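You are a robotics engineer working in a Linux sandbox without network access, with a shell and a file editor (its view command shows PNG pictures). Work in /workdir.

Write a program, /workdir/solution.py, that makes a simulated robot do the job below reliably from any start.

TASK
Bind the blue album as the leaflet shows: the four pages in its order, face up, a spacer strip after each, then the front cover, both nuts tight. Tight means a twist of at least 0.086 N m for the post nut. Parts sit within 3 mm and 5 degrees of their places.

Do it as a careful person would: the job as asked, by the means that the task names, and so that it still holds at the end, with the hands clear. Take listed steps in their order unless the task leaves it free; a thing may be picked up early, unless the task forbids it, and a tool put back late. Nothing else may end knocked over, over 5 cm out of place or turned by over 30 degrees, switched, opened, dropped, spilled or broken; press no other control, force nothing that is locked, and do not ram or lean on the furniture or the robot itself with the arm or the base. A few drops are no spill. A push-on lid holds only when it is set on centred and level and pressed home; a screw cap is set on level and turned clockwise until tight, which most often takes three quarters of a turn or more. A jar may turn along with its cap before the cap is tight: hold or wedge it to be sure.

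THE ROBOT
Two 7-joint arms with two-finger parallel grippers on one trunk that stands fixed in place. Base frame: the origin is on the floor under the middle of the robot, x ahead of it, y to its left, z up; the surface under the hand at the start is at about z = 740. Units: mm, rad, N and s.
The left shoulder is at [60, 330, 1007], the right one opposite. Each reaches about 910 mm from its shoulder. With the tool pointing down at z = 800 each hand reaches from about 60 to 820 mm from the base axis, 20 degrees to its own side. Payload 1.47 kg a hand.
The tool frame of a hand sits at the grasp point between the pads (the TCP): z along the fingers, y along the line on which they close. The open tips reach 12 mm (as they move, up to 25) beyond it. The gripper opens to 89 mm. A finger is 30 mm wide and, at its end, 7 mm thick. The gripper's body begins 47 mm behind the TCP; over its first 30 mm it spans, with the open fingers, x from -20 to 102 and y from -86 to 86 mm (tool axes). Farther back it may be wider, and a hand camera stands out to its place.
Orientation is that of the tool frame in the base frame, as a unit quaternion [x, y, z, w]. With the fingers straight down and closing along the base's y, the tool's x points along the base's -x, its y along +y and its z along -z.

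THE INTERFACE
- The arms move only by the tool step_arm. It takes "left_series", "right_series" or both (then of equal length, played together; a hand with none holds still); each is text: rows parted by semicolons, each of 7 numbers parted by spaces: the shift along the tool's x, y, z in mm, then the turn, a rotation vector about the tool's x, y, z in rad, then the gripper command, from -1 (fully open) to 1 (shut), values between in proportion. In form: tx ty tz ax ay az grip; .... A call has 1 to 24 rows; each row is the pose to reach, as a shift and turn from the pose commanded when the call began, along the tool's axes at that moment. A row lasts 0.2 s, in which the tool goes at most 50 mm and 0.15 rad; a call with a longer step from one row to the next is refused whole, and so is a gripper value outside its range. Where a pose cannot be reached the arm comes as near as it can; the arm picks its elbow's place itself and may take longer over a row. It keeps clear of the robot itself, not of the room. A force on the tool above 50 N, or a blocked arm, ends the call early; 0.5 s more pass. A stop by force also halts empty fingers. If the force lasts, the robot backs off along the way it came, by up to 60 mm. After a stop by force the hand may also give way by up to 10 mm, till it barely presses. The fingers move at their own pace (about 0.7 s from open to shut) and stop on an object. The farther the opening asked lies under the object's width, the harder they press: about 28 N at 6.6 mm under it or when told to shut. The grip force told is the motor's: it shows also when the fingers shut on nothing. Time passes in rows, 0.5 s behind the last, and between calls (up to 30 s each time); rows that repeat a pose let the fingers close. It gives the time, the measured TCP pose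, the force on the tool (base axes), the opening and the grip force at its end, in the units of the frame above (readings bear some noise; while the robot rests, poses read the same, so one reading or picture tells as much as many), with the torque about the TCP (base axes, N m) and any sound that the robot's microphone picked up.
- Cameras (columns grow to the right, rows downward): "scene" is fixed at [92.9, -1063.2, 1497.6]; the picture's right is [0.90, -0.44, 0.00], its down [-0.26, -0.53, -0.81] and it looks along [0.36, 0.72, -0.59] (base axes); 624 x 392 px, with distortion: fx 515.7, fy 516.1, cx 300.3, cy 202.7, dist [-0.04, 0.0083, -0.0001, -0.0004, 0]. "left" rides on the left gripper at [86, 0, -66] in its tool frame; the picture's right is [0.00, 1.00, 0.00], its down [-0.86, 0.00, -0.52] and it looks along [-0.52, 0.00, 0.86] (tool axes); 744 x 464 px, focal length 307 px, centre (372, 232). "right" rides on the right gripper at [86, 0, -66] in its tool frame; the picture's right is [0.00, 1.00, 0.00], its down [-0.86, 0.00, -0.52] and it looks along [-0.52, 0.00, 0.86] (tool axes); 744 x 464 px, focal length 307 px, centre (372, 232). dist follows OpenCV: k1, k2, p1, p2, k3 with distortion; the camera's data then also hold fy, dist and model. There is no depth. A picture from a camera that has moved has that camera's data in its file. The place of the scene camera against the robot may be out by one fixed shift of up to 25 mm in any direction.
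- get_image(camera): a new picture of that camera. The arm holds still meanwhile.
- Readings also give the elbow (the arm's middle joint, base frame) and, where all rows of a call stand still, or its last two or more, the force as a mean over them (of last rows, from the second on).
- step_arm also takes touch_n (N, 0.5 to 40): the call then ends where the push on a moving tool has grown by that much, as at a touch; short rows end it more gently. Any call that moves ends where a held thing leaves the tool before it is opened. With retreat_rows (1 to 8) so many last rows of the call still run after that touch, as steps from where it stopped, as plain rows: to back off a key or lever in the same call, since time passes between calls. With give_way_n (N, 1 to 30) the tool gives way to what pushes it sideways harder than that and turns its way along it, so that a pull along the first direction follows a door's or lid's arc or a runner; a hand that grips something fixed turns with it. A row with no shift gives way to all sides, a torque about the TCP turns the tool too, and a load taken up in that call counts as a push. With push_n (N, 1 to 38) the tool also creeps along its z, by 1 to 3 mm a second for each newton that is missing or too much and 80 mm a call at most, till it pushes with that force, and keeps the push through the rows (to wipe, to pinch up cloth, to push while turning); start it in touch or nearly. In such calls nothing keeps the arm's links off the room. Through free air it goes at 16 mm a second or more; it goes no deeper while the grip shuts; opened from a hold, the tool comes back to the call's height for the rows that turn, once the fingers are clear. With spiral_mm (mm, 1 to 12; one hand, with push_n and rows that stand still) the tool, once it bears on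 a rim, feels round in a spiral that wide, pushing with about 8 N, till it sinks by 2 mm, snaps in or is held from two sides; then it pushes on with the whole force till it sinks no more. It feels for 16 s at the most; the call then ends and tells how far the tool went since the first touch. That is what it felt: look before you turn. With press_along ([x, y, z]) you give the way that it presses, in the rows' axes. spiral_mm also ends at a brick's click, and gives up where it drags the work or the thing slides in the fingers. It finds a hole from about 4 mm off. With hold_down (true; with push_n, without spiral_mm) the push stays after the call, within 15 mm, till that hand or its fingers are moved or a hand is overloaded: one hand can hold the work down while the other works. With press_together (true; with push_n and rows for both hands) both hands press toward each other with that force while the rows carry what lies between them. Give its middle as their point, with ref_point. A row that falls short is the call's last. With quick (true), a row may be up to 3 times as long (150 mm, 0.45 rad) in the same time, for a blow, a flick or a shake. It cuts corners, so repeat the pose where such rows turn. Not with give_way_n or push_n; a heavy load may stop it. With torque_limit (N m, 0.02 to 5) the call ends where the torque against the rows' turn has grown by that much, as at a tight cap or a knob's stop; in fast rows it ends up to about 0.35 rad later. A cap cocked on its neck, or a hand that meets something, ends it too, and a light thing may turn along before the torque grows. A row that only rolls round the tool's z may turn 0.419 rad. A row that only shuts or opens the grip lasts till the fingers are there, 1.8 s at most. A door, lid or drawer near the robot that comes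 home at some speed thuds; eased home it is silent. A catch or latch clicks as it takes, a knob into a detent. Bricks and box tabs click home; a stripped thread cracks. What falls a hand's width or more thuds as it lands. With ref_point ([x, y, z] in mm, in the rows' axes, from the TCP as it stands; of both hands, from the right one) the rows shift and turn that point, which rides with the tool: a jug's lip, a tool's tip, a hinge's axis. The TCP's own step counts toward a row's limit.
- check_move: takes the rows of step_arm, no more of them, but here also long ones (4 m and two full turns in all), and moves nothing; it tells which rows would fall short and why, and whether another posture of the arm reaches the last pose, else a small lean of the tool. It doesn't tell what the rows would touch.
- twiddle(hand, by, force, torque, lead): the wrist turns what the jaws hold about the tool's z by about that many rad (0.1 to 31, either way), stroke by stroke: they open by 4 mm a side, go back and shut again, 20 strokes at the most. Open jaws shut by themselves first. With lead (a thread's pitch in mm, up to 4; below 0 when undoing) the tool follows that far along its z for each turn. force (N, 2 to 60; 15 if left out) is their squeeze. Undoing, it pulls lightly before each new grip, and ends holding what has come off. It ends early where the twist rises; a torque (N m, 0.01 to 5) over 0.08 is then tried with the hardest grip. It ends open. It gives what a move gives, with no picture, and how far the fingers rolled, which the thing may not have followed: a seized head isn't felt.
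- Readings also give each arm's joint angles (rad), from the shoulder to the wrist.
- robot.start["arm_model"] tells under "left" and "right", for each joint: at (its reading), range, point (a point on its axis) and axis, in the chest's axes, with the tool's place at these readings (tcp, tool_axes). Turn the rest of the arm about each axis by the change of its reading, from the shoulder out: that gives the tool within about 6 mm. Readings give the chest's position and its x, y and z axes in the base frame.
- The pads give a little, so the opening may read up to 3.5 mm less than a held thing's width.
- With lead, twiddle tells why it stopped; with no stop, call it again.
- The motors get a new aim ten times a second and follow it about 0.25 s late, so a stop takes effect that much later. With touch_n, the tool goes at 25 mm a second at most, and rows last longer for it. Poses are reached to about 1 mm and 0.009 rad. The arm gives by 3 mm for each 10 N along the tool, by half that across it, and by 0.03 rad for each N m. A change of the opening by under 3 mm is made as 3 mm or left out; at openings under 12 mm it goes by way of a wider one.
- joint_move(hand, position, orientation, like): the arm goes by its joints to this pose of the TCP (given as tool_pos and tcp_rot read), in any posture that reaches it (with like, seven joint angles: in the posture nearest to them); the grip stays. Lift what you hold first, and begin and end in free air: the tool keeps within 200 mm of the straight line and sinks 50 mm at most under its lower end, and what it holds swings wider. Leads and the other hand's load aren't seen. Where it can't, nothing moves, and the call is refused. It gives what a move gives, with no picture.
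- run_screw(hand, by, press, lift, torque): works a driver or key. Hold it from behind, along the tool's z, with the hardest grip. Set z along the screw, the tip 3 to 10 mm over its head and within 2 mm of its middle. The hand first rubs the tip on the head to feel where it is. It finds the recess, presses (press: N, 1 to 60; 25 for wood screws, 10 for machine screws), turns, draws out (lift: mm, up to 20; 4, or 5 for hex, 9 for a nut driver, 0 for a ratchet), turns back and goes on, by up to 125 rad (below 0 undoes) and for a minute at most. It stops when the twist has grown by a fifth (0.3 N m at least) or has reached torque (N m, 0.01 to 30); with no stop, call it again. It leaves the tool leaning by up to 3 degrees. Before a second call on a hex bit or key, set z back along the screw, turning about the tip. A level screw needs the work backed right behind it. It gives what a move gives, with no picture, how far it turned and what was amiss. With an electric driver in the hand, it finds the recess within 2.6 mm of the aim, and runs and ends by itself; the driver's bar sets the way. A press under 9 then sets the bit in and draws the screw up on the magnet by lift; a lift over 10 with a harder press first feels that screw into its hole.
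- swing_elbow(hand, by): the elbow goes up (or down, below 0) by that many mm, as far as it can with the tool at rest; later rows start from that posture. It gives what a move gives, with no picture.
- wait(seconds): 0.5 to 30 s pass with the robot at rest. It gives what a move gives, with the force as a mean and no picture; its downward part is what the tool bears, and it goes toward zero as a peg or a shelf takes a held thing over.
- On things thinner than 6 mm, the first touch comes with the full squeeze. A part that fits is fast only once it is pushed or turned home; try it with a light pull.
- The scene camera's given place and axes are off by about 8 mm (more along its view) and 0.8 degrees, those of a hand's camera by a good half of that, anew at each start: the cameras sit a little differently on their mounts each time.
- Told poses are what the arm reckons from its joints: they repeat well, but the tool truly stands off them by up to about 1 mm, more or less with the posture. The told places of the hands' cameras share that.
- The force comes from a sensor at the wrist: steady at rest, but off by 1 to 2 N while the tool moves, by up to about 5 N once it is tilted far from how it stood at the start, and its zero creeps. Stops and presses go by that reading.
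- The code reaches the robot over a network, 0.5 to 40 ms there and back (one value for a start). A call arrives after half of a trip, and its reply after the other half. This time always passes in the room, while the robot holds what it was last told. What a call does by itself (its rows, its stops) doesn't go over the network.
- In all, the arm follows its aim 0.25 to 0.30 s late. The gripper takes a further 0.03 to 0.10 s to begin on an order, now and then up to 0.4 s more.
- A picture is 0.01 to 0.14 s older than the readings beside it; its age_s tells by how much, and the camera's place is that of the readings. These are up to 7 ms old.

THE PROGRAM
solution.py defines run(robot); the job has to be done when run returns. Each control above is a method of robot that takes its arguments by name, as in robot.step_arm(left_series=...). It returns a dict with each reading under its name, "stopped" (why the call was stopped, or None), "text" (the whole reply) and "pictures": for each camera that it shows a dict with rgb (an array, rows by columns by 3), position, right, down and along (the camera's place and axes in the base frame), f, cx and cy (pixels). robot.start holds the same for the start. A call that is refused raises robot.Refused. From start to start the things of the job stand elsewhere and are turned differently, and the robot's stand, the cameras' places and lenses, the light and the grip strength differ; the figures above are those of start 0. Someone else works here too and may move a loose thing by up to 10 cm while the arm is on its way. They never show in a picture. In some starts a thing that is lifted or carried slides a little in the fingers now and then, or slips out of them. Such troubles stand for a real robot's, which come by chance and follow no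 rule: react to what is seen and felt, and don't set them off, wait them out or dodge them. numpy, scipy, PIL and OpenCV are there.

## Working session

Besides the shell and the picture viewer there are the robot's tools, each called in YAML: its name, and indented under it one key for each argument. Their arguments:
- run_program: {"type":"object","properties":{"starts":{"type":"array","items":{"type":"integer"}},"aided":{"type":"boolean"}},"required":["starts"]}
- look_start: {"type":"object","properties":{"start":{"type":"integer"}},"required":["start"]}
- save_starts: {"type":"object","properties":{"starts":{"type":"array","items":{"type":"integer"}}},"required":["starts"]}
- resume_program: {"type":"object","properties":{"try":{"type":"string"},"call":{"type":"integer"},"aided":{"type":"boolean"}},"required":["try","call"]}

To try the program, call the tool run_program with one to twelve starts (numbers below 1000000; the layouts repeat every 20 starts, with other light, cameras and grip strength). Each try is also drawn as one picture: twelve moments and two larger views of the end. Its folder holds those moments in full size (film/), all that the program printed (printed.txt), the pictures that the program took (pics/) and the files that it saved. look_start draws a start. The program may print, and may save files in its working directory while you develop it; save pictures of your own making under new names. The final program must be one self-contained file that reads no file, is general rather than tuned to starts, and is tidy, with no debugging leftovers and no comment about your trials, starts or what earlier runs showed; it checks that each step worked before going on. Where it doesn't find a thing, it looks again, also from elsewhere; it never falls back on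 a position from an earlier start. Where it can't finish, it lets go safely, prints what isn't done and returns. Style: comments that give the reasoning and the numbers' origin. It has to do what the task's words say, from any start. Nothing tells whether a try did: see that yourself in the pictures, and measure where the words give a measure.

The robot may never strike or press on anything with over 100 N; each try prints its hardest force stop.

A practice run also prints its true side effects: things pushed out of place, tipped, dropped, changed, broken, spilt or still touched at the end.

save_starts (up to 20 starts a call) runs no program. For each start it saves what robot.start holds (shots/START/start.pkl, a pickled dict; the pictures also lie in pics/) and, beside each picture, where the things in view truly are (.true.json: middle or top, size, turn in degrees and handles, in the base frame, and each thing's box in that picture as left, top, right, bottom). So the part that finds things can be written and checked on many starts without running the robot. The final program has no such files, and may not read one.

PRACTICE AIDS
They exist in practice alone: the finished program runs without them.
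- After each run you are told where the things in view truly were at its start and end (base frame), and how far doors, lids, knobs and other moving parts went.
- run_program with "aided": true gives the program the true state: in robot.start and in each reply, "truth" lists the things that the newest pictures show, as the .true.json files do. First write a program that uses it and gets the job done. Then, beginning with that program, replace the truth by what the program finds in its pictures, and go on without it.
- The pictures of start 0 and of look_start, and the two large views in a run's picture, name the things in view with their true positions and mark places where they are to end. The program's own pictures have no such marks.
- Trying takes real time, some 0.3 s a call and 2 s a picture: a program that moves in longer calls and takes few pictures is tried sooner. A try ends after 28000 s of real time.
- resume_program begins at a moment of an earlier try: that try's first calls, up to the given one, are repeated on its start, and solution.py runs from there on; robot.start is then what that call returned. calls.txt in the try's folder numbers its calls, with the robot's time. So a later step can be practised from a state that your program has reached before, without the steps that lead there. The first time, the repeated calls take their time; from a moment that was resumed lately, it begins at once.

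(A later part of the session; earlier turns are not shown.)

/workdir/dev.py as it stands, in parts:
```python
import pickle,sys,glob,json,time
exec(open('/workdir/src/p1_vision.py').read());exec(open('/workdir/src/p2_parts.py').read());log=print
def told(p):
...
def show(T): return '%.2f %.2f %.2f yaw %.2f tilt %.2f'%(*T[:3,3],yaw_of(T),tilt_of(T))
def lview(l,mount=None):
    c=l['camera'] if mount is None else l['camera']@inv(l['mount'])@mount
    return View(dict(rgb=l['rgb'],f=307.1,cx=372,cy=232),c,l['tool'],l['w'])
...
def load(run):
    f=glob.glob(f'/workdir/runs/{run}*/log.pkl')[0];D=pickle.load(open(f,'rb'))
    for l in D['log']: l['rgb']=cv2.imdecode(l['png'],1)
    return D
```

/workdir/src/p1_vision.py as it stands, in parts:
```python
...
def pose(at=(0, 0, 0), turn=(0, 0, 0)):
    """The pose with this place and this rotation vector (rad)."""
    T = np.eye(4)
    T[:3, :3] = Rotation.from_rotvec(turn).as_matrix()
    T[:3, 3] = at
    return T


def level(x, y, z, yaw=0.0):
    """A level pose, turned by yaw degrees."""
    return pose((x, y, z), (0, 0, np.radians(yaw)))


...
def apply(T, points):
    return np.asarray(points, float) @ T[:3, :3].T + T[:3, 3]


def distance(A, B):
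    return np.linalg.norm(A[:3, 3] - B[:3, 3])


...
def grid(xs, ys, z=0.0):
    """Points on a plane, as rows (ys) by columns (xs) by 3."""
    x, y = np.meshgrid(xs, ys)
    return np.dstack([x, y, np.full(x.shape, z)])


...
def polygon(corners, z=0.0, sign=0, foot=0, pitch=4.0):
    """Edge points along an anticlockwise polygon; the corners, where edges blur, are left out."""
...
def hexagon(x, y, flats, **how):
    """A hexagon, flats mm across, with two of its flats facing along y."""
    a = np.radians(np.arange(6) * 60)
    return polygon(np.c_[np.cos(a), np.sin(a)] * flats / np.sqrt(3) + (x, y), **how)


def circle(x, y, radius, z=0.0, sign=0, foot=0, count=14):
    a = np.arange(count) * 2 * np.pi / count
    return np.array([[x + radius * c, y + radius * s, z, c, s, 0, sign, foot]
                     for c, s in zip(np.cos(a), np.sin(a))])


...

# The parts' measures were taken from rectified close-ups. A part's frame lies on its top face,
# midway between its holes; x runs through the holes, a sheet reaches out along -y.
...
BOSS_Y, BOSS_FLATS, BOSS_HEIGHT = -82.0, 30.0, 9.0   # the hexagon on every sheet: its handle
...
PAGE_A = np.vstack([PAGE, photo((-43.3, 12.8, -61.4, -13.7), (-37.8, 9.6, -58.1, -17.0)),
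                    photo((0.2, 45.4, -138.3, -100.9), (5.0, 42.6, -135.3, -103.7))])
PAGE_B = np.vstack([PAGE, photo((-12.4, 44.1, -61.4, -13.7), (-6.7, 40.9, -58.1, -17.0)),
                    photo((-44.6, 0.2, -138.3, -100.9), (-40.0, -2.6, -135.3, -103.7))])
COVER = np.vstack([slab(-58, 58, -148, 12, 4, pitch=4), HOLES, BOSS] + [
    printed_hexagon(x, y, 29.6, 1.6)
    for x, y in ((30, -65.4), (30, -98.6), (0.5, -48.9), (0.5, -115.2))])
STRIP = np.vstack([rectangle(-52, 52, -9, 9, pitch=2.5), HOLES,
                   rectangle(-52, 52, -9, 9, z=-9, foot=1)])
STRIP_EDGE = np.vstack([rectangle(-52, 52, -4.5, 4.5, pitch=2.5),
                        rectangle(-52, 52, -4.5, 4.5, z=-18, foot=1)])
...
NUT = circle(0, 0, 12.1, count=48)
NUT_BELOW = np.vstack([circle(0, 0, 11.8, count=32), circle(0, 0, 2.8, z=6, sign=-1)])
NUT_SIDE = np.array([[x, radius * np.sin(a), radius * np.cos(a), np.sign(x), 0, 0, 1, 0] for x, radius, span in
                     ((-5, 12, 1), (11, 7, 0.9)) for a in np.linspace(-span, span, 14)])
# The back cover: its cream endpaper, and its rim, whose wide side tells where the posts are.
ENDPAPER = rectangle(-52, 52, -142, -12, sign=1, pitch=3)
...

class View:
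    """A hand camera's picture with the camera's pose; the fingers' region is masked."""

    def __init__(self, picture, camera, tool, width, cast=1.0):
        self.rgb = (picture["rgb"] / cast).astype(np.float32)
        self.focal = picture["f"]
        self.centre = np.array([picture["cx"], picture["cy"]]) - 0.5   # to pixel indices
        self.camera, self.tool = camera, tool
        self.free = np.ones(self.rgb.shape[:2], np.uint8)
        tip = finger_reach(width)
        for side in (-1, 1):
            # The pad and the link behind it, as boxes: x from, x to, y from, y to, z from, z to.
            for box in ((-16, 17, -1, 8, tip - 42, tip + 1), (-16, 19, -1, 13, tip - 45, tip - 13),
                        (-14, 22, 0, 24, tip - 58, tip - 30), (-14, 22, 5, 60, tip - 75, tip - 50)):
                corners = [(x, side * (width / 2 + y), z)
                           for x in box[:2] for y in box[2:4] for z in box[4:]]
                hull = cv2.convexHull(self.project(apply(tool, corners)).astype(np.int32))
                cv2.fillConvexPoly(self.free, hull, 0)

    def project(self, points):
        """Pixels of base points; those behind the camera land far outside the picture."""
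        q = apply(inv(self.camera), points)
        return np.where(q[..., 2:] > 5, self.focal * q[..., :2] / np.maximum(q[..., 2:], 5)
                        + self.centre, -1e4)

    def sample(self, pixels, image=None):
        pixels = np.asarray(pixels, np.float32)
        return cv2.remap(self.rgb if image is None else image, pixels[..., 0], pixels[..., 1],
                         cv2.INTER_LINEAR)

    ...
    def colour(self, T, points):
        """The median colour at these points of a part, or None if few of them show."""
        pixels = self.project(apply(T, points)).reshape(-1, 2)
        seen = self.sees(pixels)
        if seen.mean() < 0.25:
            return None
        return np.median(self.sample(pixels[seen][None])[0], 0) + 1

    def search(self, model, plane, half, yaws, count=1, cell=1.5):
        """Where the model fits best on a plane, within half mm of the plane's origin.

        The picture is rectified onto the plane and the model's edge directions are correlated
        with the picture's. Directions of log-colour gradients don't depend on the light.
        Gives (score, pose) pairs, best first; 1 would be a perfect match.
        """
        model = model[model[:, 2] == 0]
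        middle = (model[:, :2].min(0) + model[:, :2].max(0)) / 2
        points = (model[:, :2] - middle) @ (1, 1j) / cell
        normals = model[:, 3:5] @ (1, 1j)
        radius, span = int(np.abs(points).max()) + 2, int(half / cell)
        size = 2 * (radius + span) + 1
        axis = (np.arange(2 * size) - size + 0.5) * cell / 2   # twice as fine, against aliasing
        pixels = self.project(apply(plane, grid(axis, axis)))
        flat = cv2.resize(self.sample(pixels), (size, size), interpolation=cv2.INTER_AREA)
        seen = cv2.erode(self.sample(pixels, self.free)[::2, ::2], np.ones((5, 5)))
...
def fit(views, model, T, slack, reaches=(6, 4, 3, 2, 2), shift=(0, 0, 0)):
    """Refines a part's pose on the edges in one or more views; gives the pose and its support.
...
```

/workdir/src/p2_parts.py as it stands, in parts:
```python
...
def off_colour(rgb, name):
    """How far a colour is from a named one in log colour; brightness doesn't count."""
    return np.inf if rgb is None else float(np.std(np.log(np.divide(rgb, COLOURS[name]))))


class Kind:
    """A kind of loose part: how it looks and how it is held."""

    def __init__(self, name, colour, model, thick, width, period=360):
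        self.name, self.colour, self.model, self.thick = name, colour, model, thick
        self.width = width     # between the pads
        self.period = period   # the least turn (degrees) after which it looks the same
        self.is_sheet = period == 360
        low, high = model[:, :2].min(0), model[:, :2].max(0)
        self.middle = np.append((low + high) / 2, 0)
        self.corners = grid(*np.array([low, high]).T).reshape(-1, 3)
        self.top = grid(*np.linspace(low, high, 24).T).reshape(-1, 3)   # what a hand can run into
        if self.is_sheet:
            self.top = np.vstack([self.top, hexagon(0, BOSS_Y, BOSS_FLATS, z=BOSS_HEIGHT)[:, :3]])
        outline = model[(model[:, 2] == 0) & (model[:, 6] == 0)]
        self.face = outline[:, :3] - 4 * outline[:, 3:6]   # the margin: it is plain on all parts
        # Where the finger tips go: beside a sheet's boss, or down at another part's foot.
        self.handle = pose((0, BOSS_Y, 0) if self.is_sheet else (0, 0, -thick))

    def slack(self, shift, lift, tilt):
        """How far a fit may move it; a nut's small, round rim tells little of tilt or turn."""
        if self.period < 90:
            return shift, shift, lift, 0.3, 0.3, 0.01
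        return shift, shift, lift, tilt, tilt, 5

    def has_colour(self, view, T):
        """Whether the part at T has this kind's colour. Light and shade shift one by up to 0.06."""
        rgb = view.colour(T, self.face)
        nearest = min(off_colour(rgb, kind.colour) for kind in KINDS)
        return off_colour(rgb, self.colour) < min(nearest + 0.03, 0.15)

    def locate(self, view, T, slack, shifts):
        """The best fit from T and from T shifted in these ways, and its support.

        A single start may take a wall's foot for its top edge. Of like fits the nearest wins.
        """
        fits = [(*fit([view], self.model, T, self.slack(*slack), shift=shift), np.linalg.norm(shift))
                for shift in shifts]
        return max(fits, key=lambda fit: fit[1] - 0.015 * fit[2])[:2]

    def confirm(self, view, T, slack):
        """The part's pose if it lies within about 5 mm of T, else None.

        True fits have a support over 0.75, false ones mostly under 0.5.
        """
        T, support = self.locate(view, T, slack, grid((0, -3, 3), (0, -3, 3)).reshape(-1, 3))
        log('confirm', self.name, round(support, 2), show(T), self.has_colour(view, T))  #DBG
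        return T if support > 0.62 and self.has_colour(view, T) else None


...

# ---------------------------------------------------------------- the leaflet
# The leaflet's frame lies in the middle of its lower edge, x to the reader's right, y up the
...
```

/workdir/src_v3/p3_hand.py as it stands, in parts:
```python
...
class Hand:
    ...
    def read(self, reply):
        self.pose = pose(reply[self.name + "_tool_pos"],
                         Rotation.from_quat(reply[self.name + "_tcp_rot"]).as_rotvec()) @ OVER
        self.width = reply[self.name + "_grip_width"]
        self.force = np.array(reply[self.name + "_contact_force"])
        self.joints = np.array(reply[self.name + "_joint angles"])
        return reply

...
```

View /workdir/v/a.png

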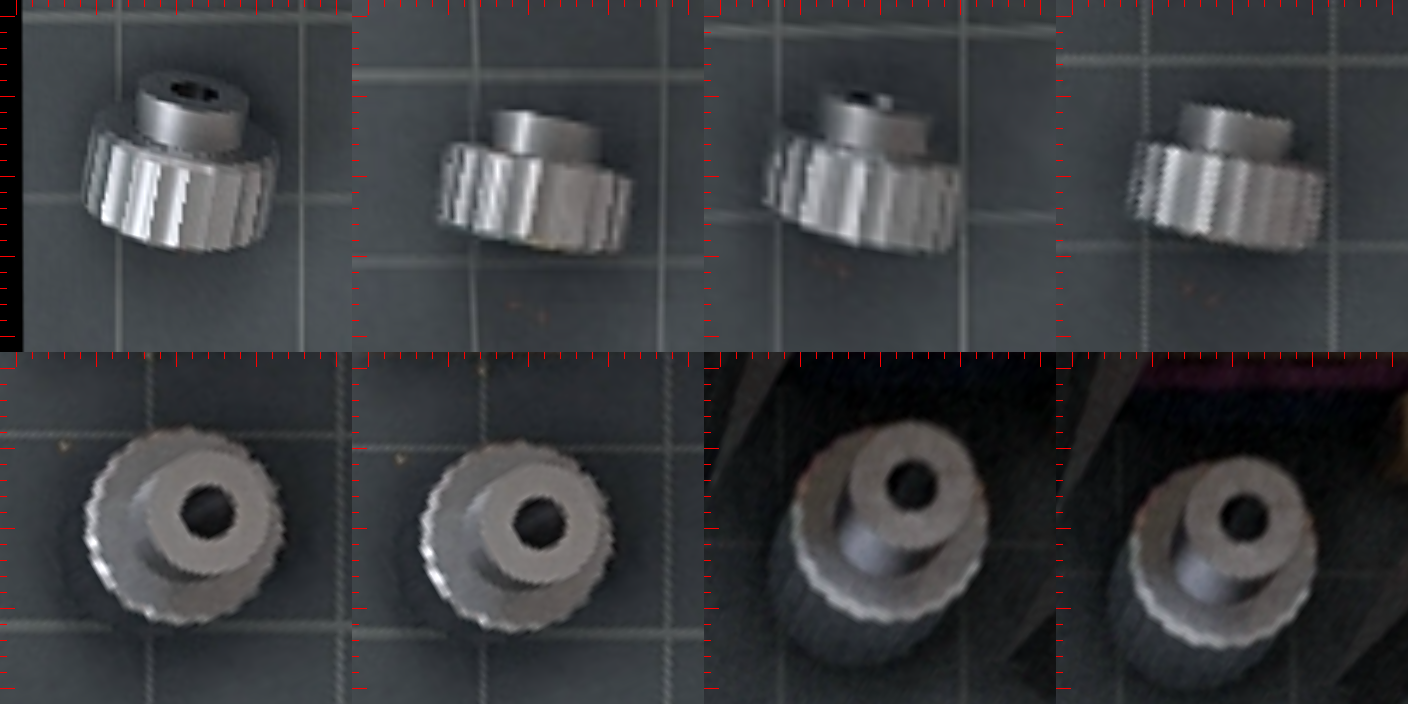

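```bash
cd /workdir; python3 - <<'E'
def edit(p,pairs):
    s=open(p).read()
    for a,b in pairs:
        assert s.count(a)==1,(s.count(a),a)
        s=s.replace(a,b)
    open(p,'w').write(s)
s=open('src/p1_vision.py').read()
i=s.index("NUT_BELOW = ");j=s.index("# The back cover: its cream")
s=s[:i]+'''NUT_BELOW = np.vstack([circle(0, 0, 12.1, count=32), circle(0, 0, 3.2, z=6, sign=-1)])
NUT_SIDE = polygon([(-5, -12), (5, -12), (5, -7.5), (11, -7.5), (11, 7.5), (5, 7.5), (5, 12),
                    (-5, 12)], pitch=1.5)   # its frame lies 6 mm over the axis
NUT_SIDE[:, 2] = np.sqrt(np.where(NUT_SIDE[:, 0] > 5, 7.5, 12) ** 2 - NUT_SIDE[:, 1] ** 2) - 6
'''+s[j:]
open('src/p1_vision.py','w').write(s)
edit('src/p1_vision.py',[
("        model = model[model[:, 2] == 0]\n","        model = upper_edges(model)\n"),
('''# The parts' measures were taken''','''def upper_edges(model):
    """The edges in or near the plane of a part's top."""
    return model[(np.abs(model[:, 2]) < 7) & (model[:, 7] < 1)]


# The parts' measures were taken'''),
('''class View:
''','''# A finger's pad and the links behind it, as boxes. From and to: along the tool's x, outward from
# the pad's face, and back from the tip.
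FINGER = (((-16, 17), (-1, 8), (-1, 42)), ((-16, 19), (-1, 13), (13, 45)),
          ((-14, 22), (0, 24), (30, 58)), ((-14, 22), (5, 60), (50, 75)))


class View:
'''),
('''        for side in (-1, 1):
            # The pad and the link behind it, as boxes: x from, x to, y from, y to, z from, z to.
            for box in ((-16, 17, -1, 8, tip - 42, tip + 1), (-16, 19, -1, 13, tip - 45, tip - 13),
                        (-14, 22, 0, 24, tip - 58, tip - 30), (-14, 22, 5, 60, tip - 75, tip - 50)):
                corners = [(x, side * (width / 2 + y), z)
                           for x in box[:2] for y in box[2:4] for z in box[4:]]
                hull = cv2.convexHull(self.project(apply(tool, corners)).astype(np.int32))
                cv2.fillConvexPoly(self.free, hull, 0)
''','''        for side, box in itertools.product((-1, 1), FINGER):
            corners = [(x, side * (width / 2 + y), tip - z) for x, y, z in itertools.product(*box)]
            hull = cv2.convexHull(self.project(apply(tool, corners)).astype(np.int32))
            cv2.fillConvexPoly(self.free, hull, 0)
'''),
])
s=open('src/p2_parts.py').read()
i=s.index("class Kind:");j=s.index("# ---------------------------------------------------------------- the leaflet")
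s=s[:i]+'''class Kind:
    """A kind of loose part, in one of the ways that it can lie: how it looks and is held."""

    def __init__(self, name, colour, model, thick, width, period=360, proper=None):
        self.name, self.colour, self.model, self.thick = name, colour, model, thick
        self.width = width     # between the pads
        self.period = period   # the least turn (degrees) after which it looks the same
        self.proper = proper or self   # the same part, lying the right way up
        self.is_sheet = width == BOSS_FLATS
        low, high = model[:, :2].min(0), model[:, :2].max(0)
        self.middle = np.append((low + high) / 2, 0)
        self.corners = grid(*np.array([low, high]).T).reshape(-1, 3)
        self.top = grid(*np.linspace(low, high, 24).T).reshape(-1, 3)   # what a hand can run into
        if self.is_sheet:
            self.top = np.vstack([self.top, hexagon(0, BOSS_Y, BOSS_FLATS, z=BOSS_HEIGHT)[:, :3]])
        outline = upper_edges(model[model[:, 6] == 0])
        self.face = outline[:, :3] - 4 * outline[:, 3:6]   # the margin: it is plain on all parts
        # Where the finger tips go: beside a sheet's boss, or down at another part's foot.
        self.handle = pose((0, BOSS_Y, 0) if self.is_sheet else (0, 0, -thick))

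    def slack(self, shift, lift, tilt):
        """How far a fit may move it; a round part has no turn, and one view of a nut no tilt."""
        tilt = tilt if self.proper is not POST_NUT or tilt > 5 else 0.3
        return shift, shift, lift, tilt, tilt, 5 if self.period > 90 else 0.01

    def has_colour(self, view, T):
        """Whether the part at T has this kind's colour. Light and shade shift one by up to 0.06."""
        rgb = view.colour(T, self.face)
        nearest = min(off_colour(rgb, kind.colour) for kind in KINDS)
        if off_colour(rgb, self.colour) >= min(nearest + 0.03, 0.15):
            return False
        if self is not POST_NUT:
            return True
        # A nut that lies upside down has the same rim, but shows its dark bore.
        middle = view.sample(view.project(apply(T, grid(range(-5, 6), range(-5, 6))))).mean(2)
        return np.percentile(middle, 4) > 0.6 * rgb.mean()

    def locate(self, view, T, slack, shifts):
        """The best fit from T and from T shifted in these ways, and its support.

        A single start may take a wall's foot for its top edge. Of like fits the nearest wins.
        """
        fits = [(*fit([view], self.model, T, self.slack(*slack), shift=shift), np.linalg.norm(shift))
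                for shift in shifts]
        return max(fits, key=lambda found: found[1] - 0.015 * found[2])[:2]

    def confirm(self, view, T, slack):
        """The part's pose if it lies within about 5 mm of T, else None.

        True fits have a support over 0.75, false ones mostly under 0.5.
        """
        T, support = self.locate(view, T, slack, grid((0, -3, 3), (0, -3, 3)).reshape(-1, 3))
        log('confirm', self.name, round(support, 2), show(T), self.has_colour(view, T))  #DBG
        return T if support > 0.62 and self.has_colour(view, T) else None


PAGES = {colour: Kind(colour + " page", colour, model, 3, BOSS_FLATS) for colour, model in
         (("pink", PAGE_A), ("yellow", PAGE_B), ("black", PAGE_A), ("teal", PAGE_B))}
FRONT = Kind("front cover", "blue", COVER, 4, BOSS_FLATS)
SPACER = Kind("spacer strip", "wood", STRIP, 9, 18, period=180)
POST_NUT = Kind("post nut", "steel", NUT, 16, 24.5, period=4)
KINDS = [*PAGES.values(), FRONT, SPACER, POST_NUT]
ON_EDGE = Kind("strip on its edge", "wood", STRIP_EDGE, 18, 9, period=180, proper=SPACER)
UPSET = [ON_EDGE, Kind("nut on its side", "steel", NUT_SIDE, 18, 24.5, proper=POST_NUT),
         Kind("nut upside down", "steel", NUT_BELOW, 10, 24.5, period=4, proper=POST_NUT)]


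def candidates(view, kind, plane, half, count):
    """Scored guesses at parts whose top lies in this plane, within half mm of its origin."""
    guesses = view.search(kind.model, plane, half, range(0, kind.period, 4), count,
                          cell=2 if kind.is_sheet else 1.5)
    # A nut scores over 0.65; the squares of the board's grid, which are as wide, up to 0.45.
    return [guess for guess in guesses if kind is not POST_NUT or guess[0] > 0.55]


def best_fits(views, guesses, slack, reaches):
    """Fits (kind, pose) guesses; of those that hold up, the best one claims each place."""
    found = []
    for kind, T in guesses:
        T, support = fit(views, kind.model, T, kind.slack(*slack), reaches)
        if len(views) > 1 and support > 0.55: log('  fit', kind.name, round(support, 2), show(T), [kind.has_colour(view, T) for view in views])  #DBG
        if support > 0.7 and np.mean([kind.has_colour(view, T) for view in views]) >= 0.5:
            found.append((kind.is_sheet, support, kind, T))
    parts = []   # sheets go first, as their spines can pass for strips
    for *_, kind, T in sorted(found, key=lambda entry: entry[:2], reverse=True):
        if all(distance(T, other) > 17 for _, other in parts):
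            parts.append((kind, T))
    return parts


def find_lying(view, centre, half):
    """All parts that lie level within half mm of centre, a pose on the surface that bears them."""
    guesses = [(kind, T) for kind in KINDS for _, T in candidates(
        view, kind, centre @ pose((0, 0, kind.thick)), half, 2 if kind.is_sheet else 5)]
    return best_fits([view], guesses, (5, 1, 1), (6, 4, 3, 2, 2))


def find_askew(views, wanted, centre, tilt):
    """Parts of one kind within 100 mm of centre, up to 70 mm higher and with about this tilt."""
    lean = np.radians(tilt)
    ways = np.linspace(0, 2 * np.pi, 6 + tilt // 5 if tilt else 1, endpoint=False)
    # Planes 20 mm apart miss a part's size in the picture by 4 % at most.
    heights = np.arange(-100 * np.sin(lean), 70 + 70 * np.sin(lean), 20)
    planes = [centre @ pose(turn=lean * np.array([np.cos(way), np.sin(way), 0])) @ pose((0, 0, z))
              for way in ways for z in heights]
    guesses = []
    for kind in [wanted] + [kind for kind in UPSET if kind.proper is wanted and not tilt]:
        scored = []
        for view, plane in itertools.product(views[::2] if tilt else views, planes):
            scored += [(score, T) for score, T in view.search(
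                kind.model, plane @ pose((0, 0, kind.thick)), 100, range(0, kind.period, 6), 2,
                cell=3 if kind.is_sheet else 1.5)
                if -15 < T[2, 3] - centre[2, 3] < 100 and kind.has_colour(view, T)]
        guesses += [(kind, T) for _, T in sorted(scored, key=lambda guess: -guess[0])[:16]]
    return best_fits(views, guesses, (8, 15, 10), (12, 8, 6, 4, 3, 2, 2))


'''+s[j:]
open('src/p2_parts.py','w').write(s)
E
cat > t15.py <<'E'
from dev import *
def log(*a): print(*a)
cases={'side':('020_start106',[97,98,99],POST_NUT,(503,68)),'edge':('020_start104',[54,55,56],SPACER,(615,158)),'cover':('020_start101',[80,81,82],FRONT,(520,-49)),
'page':('020_start103',[22,23,24],PAGES['pink'],(500,-170)),'inv':('020_start105',[75,78],POST_NUT,(517,169)),'tip':('016_start22',[0,1,2,3],POST_NUT,(449,-146)),
's100':('020_start100',[27,28,29],SPACER,(545,-100)),'s107':('020_start107',[54,54],SPACER,(485,68))}
for k in sys.argv[1:] or cases:
    run,ids,kind,c=cases[k];D=load(run);views=[lview(D['log'][i]) for i in ids]
    print('==',k)
    for tilt in (0,16,32,48):
        t=time.time();r=find_askew(views,kind,level(*c,749),tilt)
        print(tilt,'%.1fs'%(time.time()-t),[(k.name,show(T)) for k,T in r])
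E
python3 t15.py 2>&1 | uniq | cut -c1-200 | awk '/  fit/{n++; if(n>3) next} !/  fit/{n=0} 1'
```

```text
== side
  fit post nut 1.0 567.77 68.78 819.97 yaw -0.00 tilt 3.17 [np.True_, np.True_, np.True_]
  fit post nut 1.0 567.77 68.78 819.98 yaw -0.00 tilt 3.17 [np.True_, np.True_, np.True_]
  fit post nut 1.0 567.81 68.76 819.91 yaw -0.00 tilt 3.21 [np.True_, np.True_, np.True_]
0 2.9s [('post nut', '567.77 68.78 819.97 yaw -0.00 tilt 3.17'), ('nut on its side', '493.79 144.91 766.91 yaw -79.97 tilt 4.67')]
  fit post nut 1.0 567.79 68.76 819.92 yaw 0.00 tilt 3.69 [np.True_, np.True_, np.True_]
  fit post nut 1.0 567.79 68.77 819.95 yaw 0.43 tilt 3.23 [np.True_, np.True_, np.True_]
  fit post nut 1.0 567.80 68.76 819.90 yaw 0.28 tilt 3.54 [np.True_, np.True_, np.True_]
16 1.6s [('post nut', '567.79 68.76 819.92 yaw 0.00 tilt 3.69')]
  fit post nut 0.71 568.36 68.74 817.54 yaw -1.32 tilt 41.98 [np.True_, np.True_, np.True_]
  fit post nut 1.0 567.80 68.75 819.88 yaw 0.18 tilt 4.18 [np.True_, np.True_, np.True_]
  fit post nut 1.0 567.82 68.76 819.87 yaw 0.82 tilt 3.56 [np.True_, np.True_, np.True_]
32 2.5s [('post nut', '567.80 68.75 819.88 yaw 0.18 tilt 4.18')]
  fit post nut 0.73 567.88 69.12 819.10 yaw -3.16 tilt 46.88 [np.True_, np.True_, np.True_]
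  fit post nut 0.68 569.77 68.24 815.33 yaw -4.79 tilt 50.61 [np.True_, np.True_, np.True_]
  fit post nut 0.75 567.67 68.99 819.52 yaw 0.93 tilt 49.46 [np.True_, np.True_, np.True_]
48 3.5s [('post nut', '570.05 67.99 815.31 yaw -6.19 tilt 56.24')]
== edge
  fit spacer strip 0.98 558.96 262.20 756.10 yaw -0.46 tilt 3.46 [True, True, True]
  fit spacer strip 0.98 558.95 262.20 756.09 yaw -0.46 tilt 3.45 [True, True, True]
  fit spacer strip 0.98 558.94 262.22 756.07 yaw -0.47 tilt 3.45 [True, True, True]
0 3.0s [('spacer strip', '558.96 262.20 756.10 yaw -0.46 tilt 3.46')]
  fit spacer strip 0.98 558.88 262.23 756.06 yaw 179.14 tilt 2.94 [True, True, True]
  fit spacer strip 0.98 558.98 262.26 756.00 yaw -0.28 tilt 3.79 [True, True, True]
  fit spacer strip 0.98 558.92 262.28 755.97 yaw -0.48 tilt 3.51 [True, True, True]
16 11.7s [('spacer strip', '558.98 262.26 756.00 yaw -0.28 tilt 3.79')]
  fit spacer strip 0.98 558.93 262.28 755.96 yaw -0.47 tilt 3.59 [True, True, True]
  fit spacer strip 0.98 559.06 262.20 756.09 yaw -0.03 tilt 4.18 [True, True, True]
  fit spacer strip 0.98 558.91 262.26 756.01 yaw 179.33 tilt 3.30 [True, True, True]
32 24.3s [('spacer strip', '559.06 262.20 756.09 yaw -0.03 tilt 4.18')]
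  fit spacer strip 0.98 558.93 262.25 756.02 yaw 179.33 tilt 3.38 [True, True, True]
  fit spacer strip 0.98 558.92 262.29 755.96 yaw -0.48 tilt 3.65 [True, True, True]
  fit spacer strip 0.94 559.53 262.40 755.76 yaw 178.39 tilt 2.33 [True, True, True]
48 33.9s [('spacer strip', '558.86 262.31 755.93 yaw 179.29 tilt 3.34')]
== cover
0 2.0s []
  fit front cover 0.89 481.37 24.67 778.45 yaw 6.00 tilt 27.74 [True, True, True]
  fit front cover 0.89 481.38 24.67 778.47 yaw 6.00 tilt 27.74 [True, True, True]
16 13.8s [('front cover', '481.37 24.67 778.45 yaw 6.00 tilt 27.74')]
  fit front cover 0.89 481.38 24.67 778.47 yaw 6.00 tilt 27.74 [True, True, True]
  fit front cover 0.89 481.37 24.67 778.47 yaw 6.00 tilt 27.75 [True, True, True]
32 26.4s [('front cover', '481.38 24.67 778.47 yaw 6.00 tilt 27.74')]
48 33.1s []
== page
  fit pink page 0.95 482.29 -127.23 774.42 yaw 2.10 tilt 8.61 [True, True, True]
  fit pink page 0.95 482.30 -127.19 774.48 yaw 2.09 tilt 8.62 [True, True, True]
0 1.4s [('pink page', '482.30 -127.19 774.48 yaw 2.09 tilt 8.62')]
  fit pink page 0.95 482.30 -127.17 774.52 yaw 2.09 tilt 8.63 [True, True, True]
  fit pink page 0.95 482.30 -127.20 774.47 yaw 2.09 tilt 8.61 [True, True, True]
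  fit pink page 0.95 482.31 -127.17 774.53 yaw 2.09 tilt 8.63 [True, True, True]
16 11.4s [('pink page', '482.30 -127.20 774.47 yaw 2.09 tilt 8.62')]
  fit pink page 0.95 482.30 -127.20 774.46 yaw 2.09 tilt 8.61 [True, True, True]
32 21.9s [('pink page', '482.30 -127.20 774.46 yaw 2.09 tilt 8.61')]
48 30.0s []
== inv
  fit nut on its side 0.63 494.33 208.81 785.90 yaw -98.37 tilt 11.18 [True, True]
  fit nut upside down 0.89 497.09 207.78 757.06 yaw -0.00 tilt 1.82 [True, True]
  fit nut upside down 0.87 496.48 207.45 759.49 yaw -0.00 tilt 4.20 [True, True]
0 1.3s [('nut upside down', '497.09 207.78 757.06 yaw -0.00 tilt 1.82')]
16 0.5s []
  fit post nut 0.67 606.94 92.38 832.30 yaw 1.68 tilt 31.61 [np.False_, False]
  fit post nut 0.7 605.30 121.50 836.27 yaw -2.09 tilt 27.57 [np.False_, False]
32 0.9s []
  fit post nut 0.7 496.46 209.54 748.22 yaw -3.35 tilt 30.15 [np.False_, np.True_]
  fit post nut 0.79 626.96 214.75 744.10 yaw -2.41 tilt 51.42 [np.True_, np.True_]
  fit post nut 0.99 621.40 175.72 731.76 yaw -5.54 tilt 58.02 [np.True_, np.True_]
48 1.5s [('post nut', '621.40 175.72 731.76 yaw -5.54 tilt 58.02'), ('post nut', '645.67 199.74 785.33 yaw 5.88 tilt 49.30'), ('post nut', '620.49 181.80 752.91 yaw -1.91 tilt 56.29'), ('post nut', '6
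== tip
  fit post nut 0.93 434.98 -154.31 765.85 yaw 0.00 tilt 44.66 [np.True_, np.True_, np.True_, np.True_]
  fit post nut 0.93 434.98 -154.32 765.85 yaw 0.00 tilt 44.65 [np.True_, np.True_, np.True_, np.True_]
  fit nut on its side 0.57 541.03 -105.99 763.96 yaw 6.93 tilt 9.84 [False, False, False, False]
0 3.4s [('post nut', '434.98 -154.31 765.85 yaw 0.00 tilt 44.66')]
  fit post nut 0.65 449.22 -155.13 756.03 yaw -1.15 tilt 27.32 [np.True_, np.False_, np.False_, False]
  fit post nut 0.55 436.73 -156.35 762.26 yaw -0.31 tilt 28.55 [np.True_, np.True_, np.True_, np.True_]
16 1.4s []
  fit post nut 0.94 434.93 -154.29 765.85 yaw -2.15 tilt 45.32 [np.True_, np.True_, np.True_, np.True_]
  fit post nut 0.93 434.93 -154.30 765.84 yaw -7.99 tilt 45.18 [np.True_, np.True_, np.True_, np.True_]
  fit post nut 0.67 449.23 -155.12 756.00 yaw 2.74 tilt 27.86 [np.True_, np.False_, np.False_, False]
32 2.3s [('post nut', '434.93 -154.29 765.85 yaw -2.15 tilt 45.32')]
  fit post nut 0.62 446.79 -154.78 756.47 yaw 2.40 tilt 49.84 [np.True_, np.False_, np.False_, False]
  fit post nut 0.94 434.90 -154.27 765.85 yaw -3.22 tilt 45.72 [np.True_, np.True_, np.True_, np.True_]
  fit post nut 0.86 435.28 -154.95 765.17 yaw -16.56 tilt 54.17 [np.True_, np.True_, np.True_, np.True_]
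48 3.0s [('post nut', '434.90 -154.27 765.85 yaw -3.22 tilt 45.72')]
== s100
  fit spacer strip 0.98 529.68 -137.40 762.32 yaw 0.83 tilt 0.14 [True, True, True]
  fit spacer strip 0.98 529.68 -137.40 762.33 yaw 0.82 tilt 0.14 [True, True, True]
  fit spacer strip 0.98 529.67 -137.37 762.38 yaw 0.85 tilt 0.11 [True, True, True]
0 2.9s [('spacer strip', '529.68 -137.40 762.32 yaw 0.83 tilt 0.14'), ('strip on its edge', '649.20 -19.81 812.73 yaw 91.08 tilt 13.08')]
  fit spacer strip 0.98 529.74 -137.40 762.33 yaw -179.47 tilt 0.55 [True, True, True]
  fit spacer strip 0.98 529.69 -137.40 762.32 yaw 0.79 tilt 0.24 [True, True, True]
  fit spacer strip 0.98 529.71 -137.39 762.34 yaw -179.33 tilt 0.37 [True, True, True]
16 10.0s [('spacer strip', '529.61 -137.35 762.40 yaw 1.12 tilt 0.37')]
  fit spacer strip 0.59 529.60 -140.73 755.73 yaw 0.91 tilt 54.85 [True, True, True]
  fit spacer strip 0.98 529.68 -137.42 762.29 yaw 0.81 tilt 0.31 [True, True, True]
  fit spacer strip 0.98 529.64 -137.39 762.34 yaw 0.98 tilt 0.30 [True, True, True]
32 19.5s [('spacer strip', '529.68 -137.40 762.32 yaw 0.82 tilt 0.30')]
  fit spacer strip 0.98 529.67 -137.42 762.30 yaw 0.87 tilt 0.37 [True, True, True]
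  fit spacer strip 0.6 530.31 -135.98 764.29 yaw 1.18 tilt 59.69 [True, True, True]
  fit spacer strip 0.59 529.61 -140.68 755.81 yaw 0.89 tilt 55.14 [True, True, True]
48 27.8s [('spacer strip', '529.67 -137.42 762.30 yaw 0.87 tilt 0.37')]
== s107
  fit spacer strip 0.89 487.94 156.65 757.08 yaw 0.54 tilt 2.78 [True, True]
  fit spacer strip 0.88 487.83 156.42 757.86 yaw 0.70 tilt 2.48 [True, True]
  fit spacer strip 0.92 493.37 50.46 787.02 yaw 11.69 tilt 6.17 [True, True]
0 1.9s [('spacer strip', '493.36 50.50 787.25 yaw 11.66 tilt 6.12'), ('spacer strip', '487.94 156.65 757.08 yaw 0.54 tilt 2.78')]
  fit spacer strip 0.89 488.04 156.84 756.42 yaw 0.40 tilt 3.59 [True, True]
  fit spacer strip 0.89 488.15 157.06 755.69 yaw 0.23 tilt 4.10 [True, True]
  fit spacer strip 0.89 487.63 155.95 759.45 yaw 1.04 tilt 2.14 [True, True]
16 5.3s [('spacer strip', '493.32 50.46 787.00 yaw 11.65 tilt 7.55'), ('spacer strip', '488.18 157.12 755.50 yaw -179.85 tilt 4.13')]
  fit spacer strip 0.81 488.57 157.75 753.01 yaw 0.34 tilt 24.96 [True, True]
  fit spacer strip 0.96 488.51 157.68 753.26 yaw 0.40 tilt 26.34 [True, True]
  fit spacer strip 0.88 487.73 156.19 758.61 yaw 0.87 tilt 2.93 [True, True]
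32 9.9s [('spacer strip', '488.64 158.05 752.31 yaw 179.59 tilt 10.88'), ('spacer strip', '492.41 50.89 790.42 yaw 11.40 tilt 15.02')]
  fit spacer strip 0.95 488.71 158.28 751.37 yaw -0.28 tilt 20.17 [True, True]
  fit spacer strip 0.75 484.42 151.49 773.53 yaw 0.07 tilt 41.94 [True, True]
  fit spacer strip 0.89 488.01 156.84 756.40 yaw -179.71 tilt 3.76 [True, True]
48 14.0s [('spacer strip', '488.66 158.23 751.69 yaw 179.37 tilt 13.07'), ('spacer strip', '480.84 146.77 788.86 yaw -0.90 tilt 49.40')]
```

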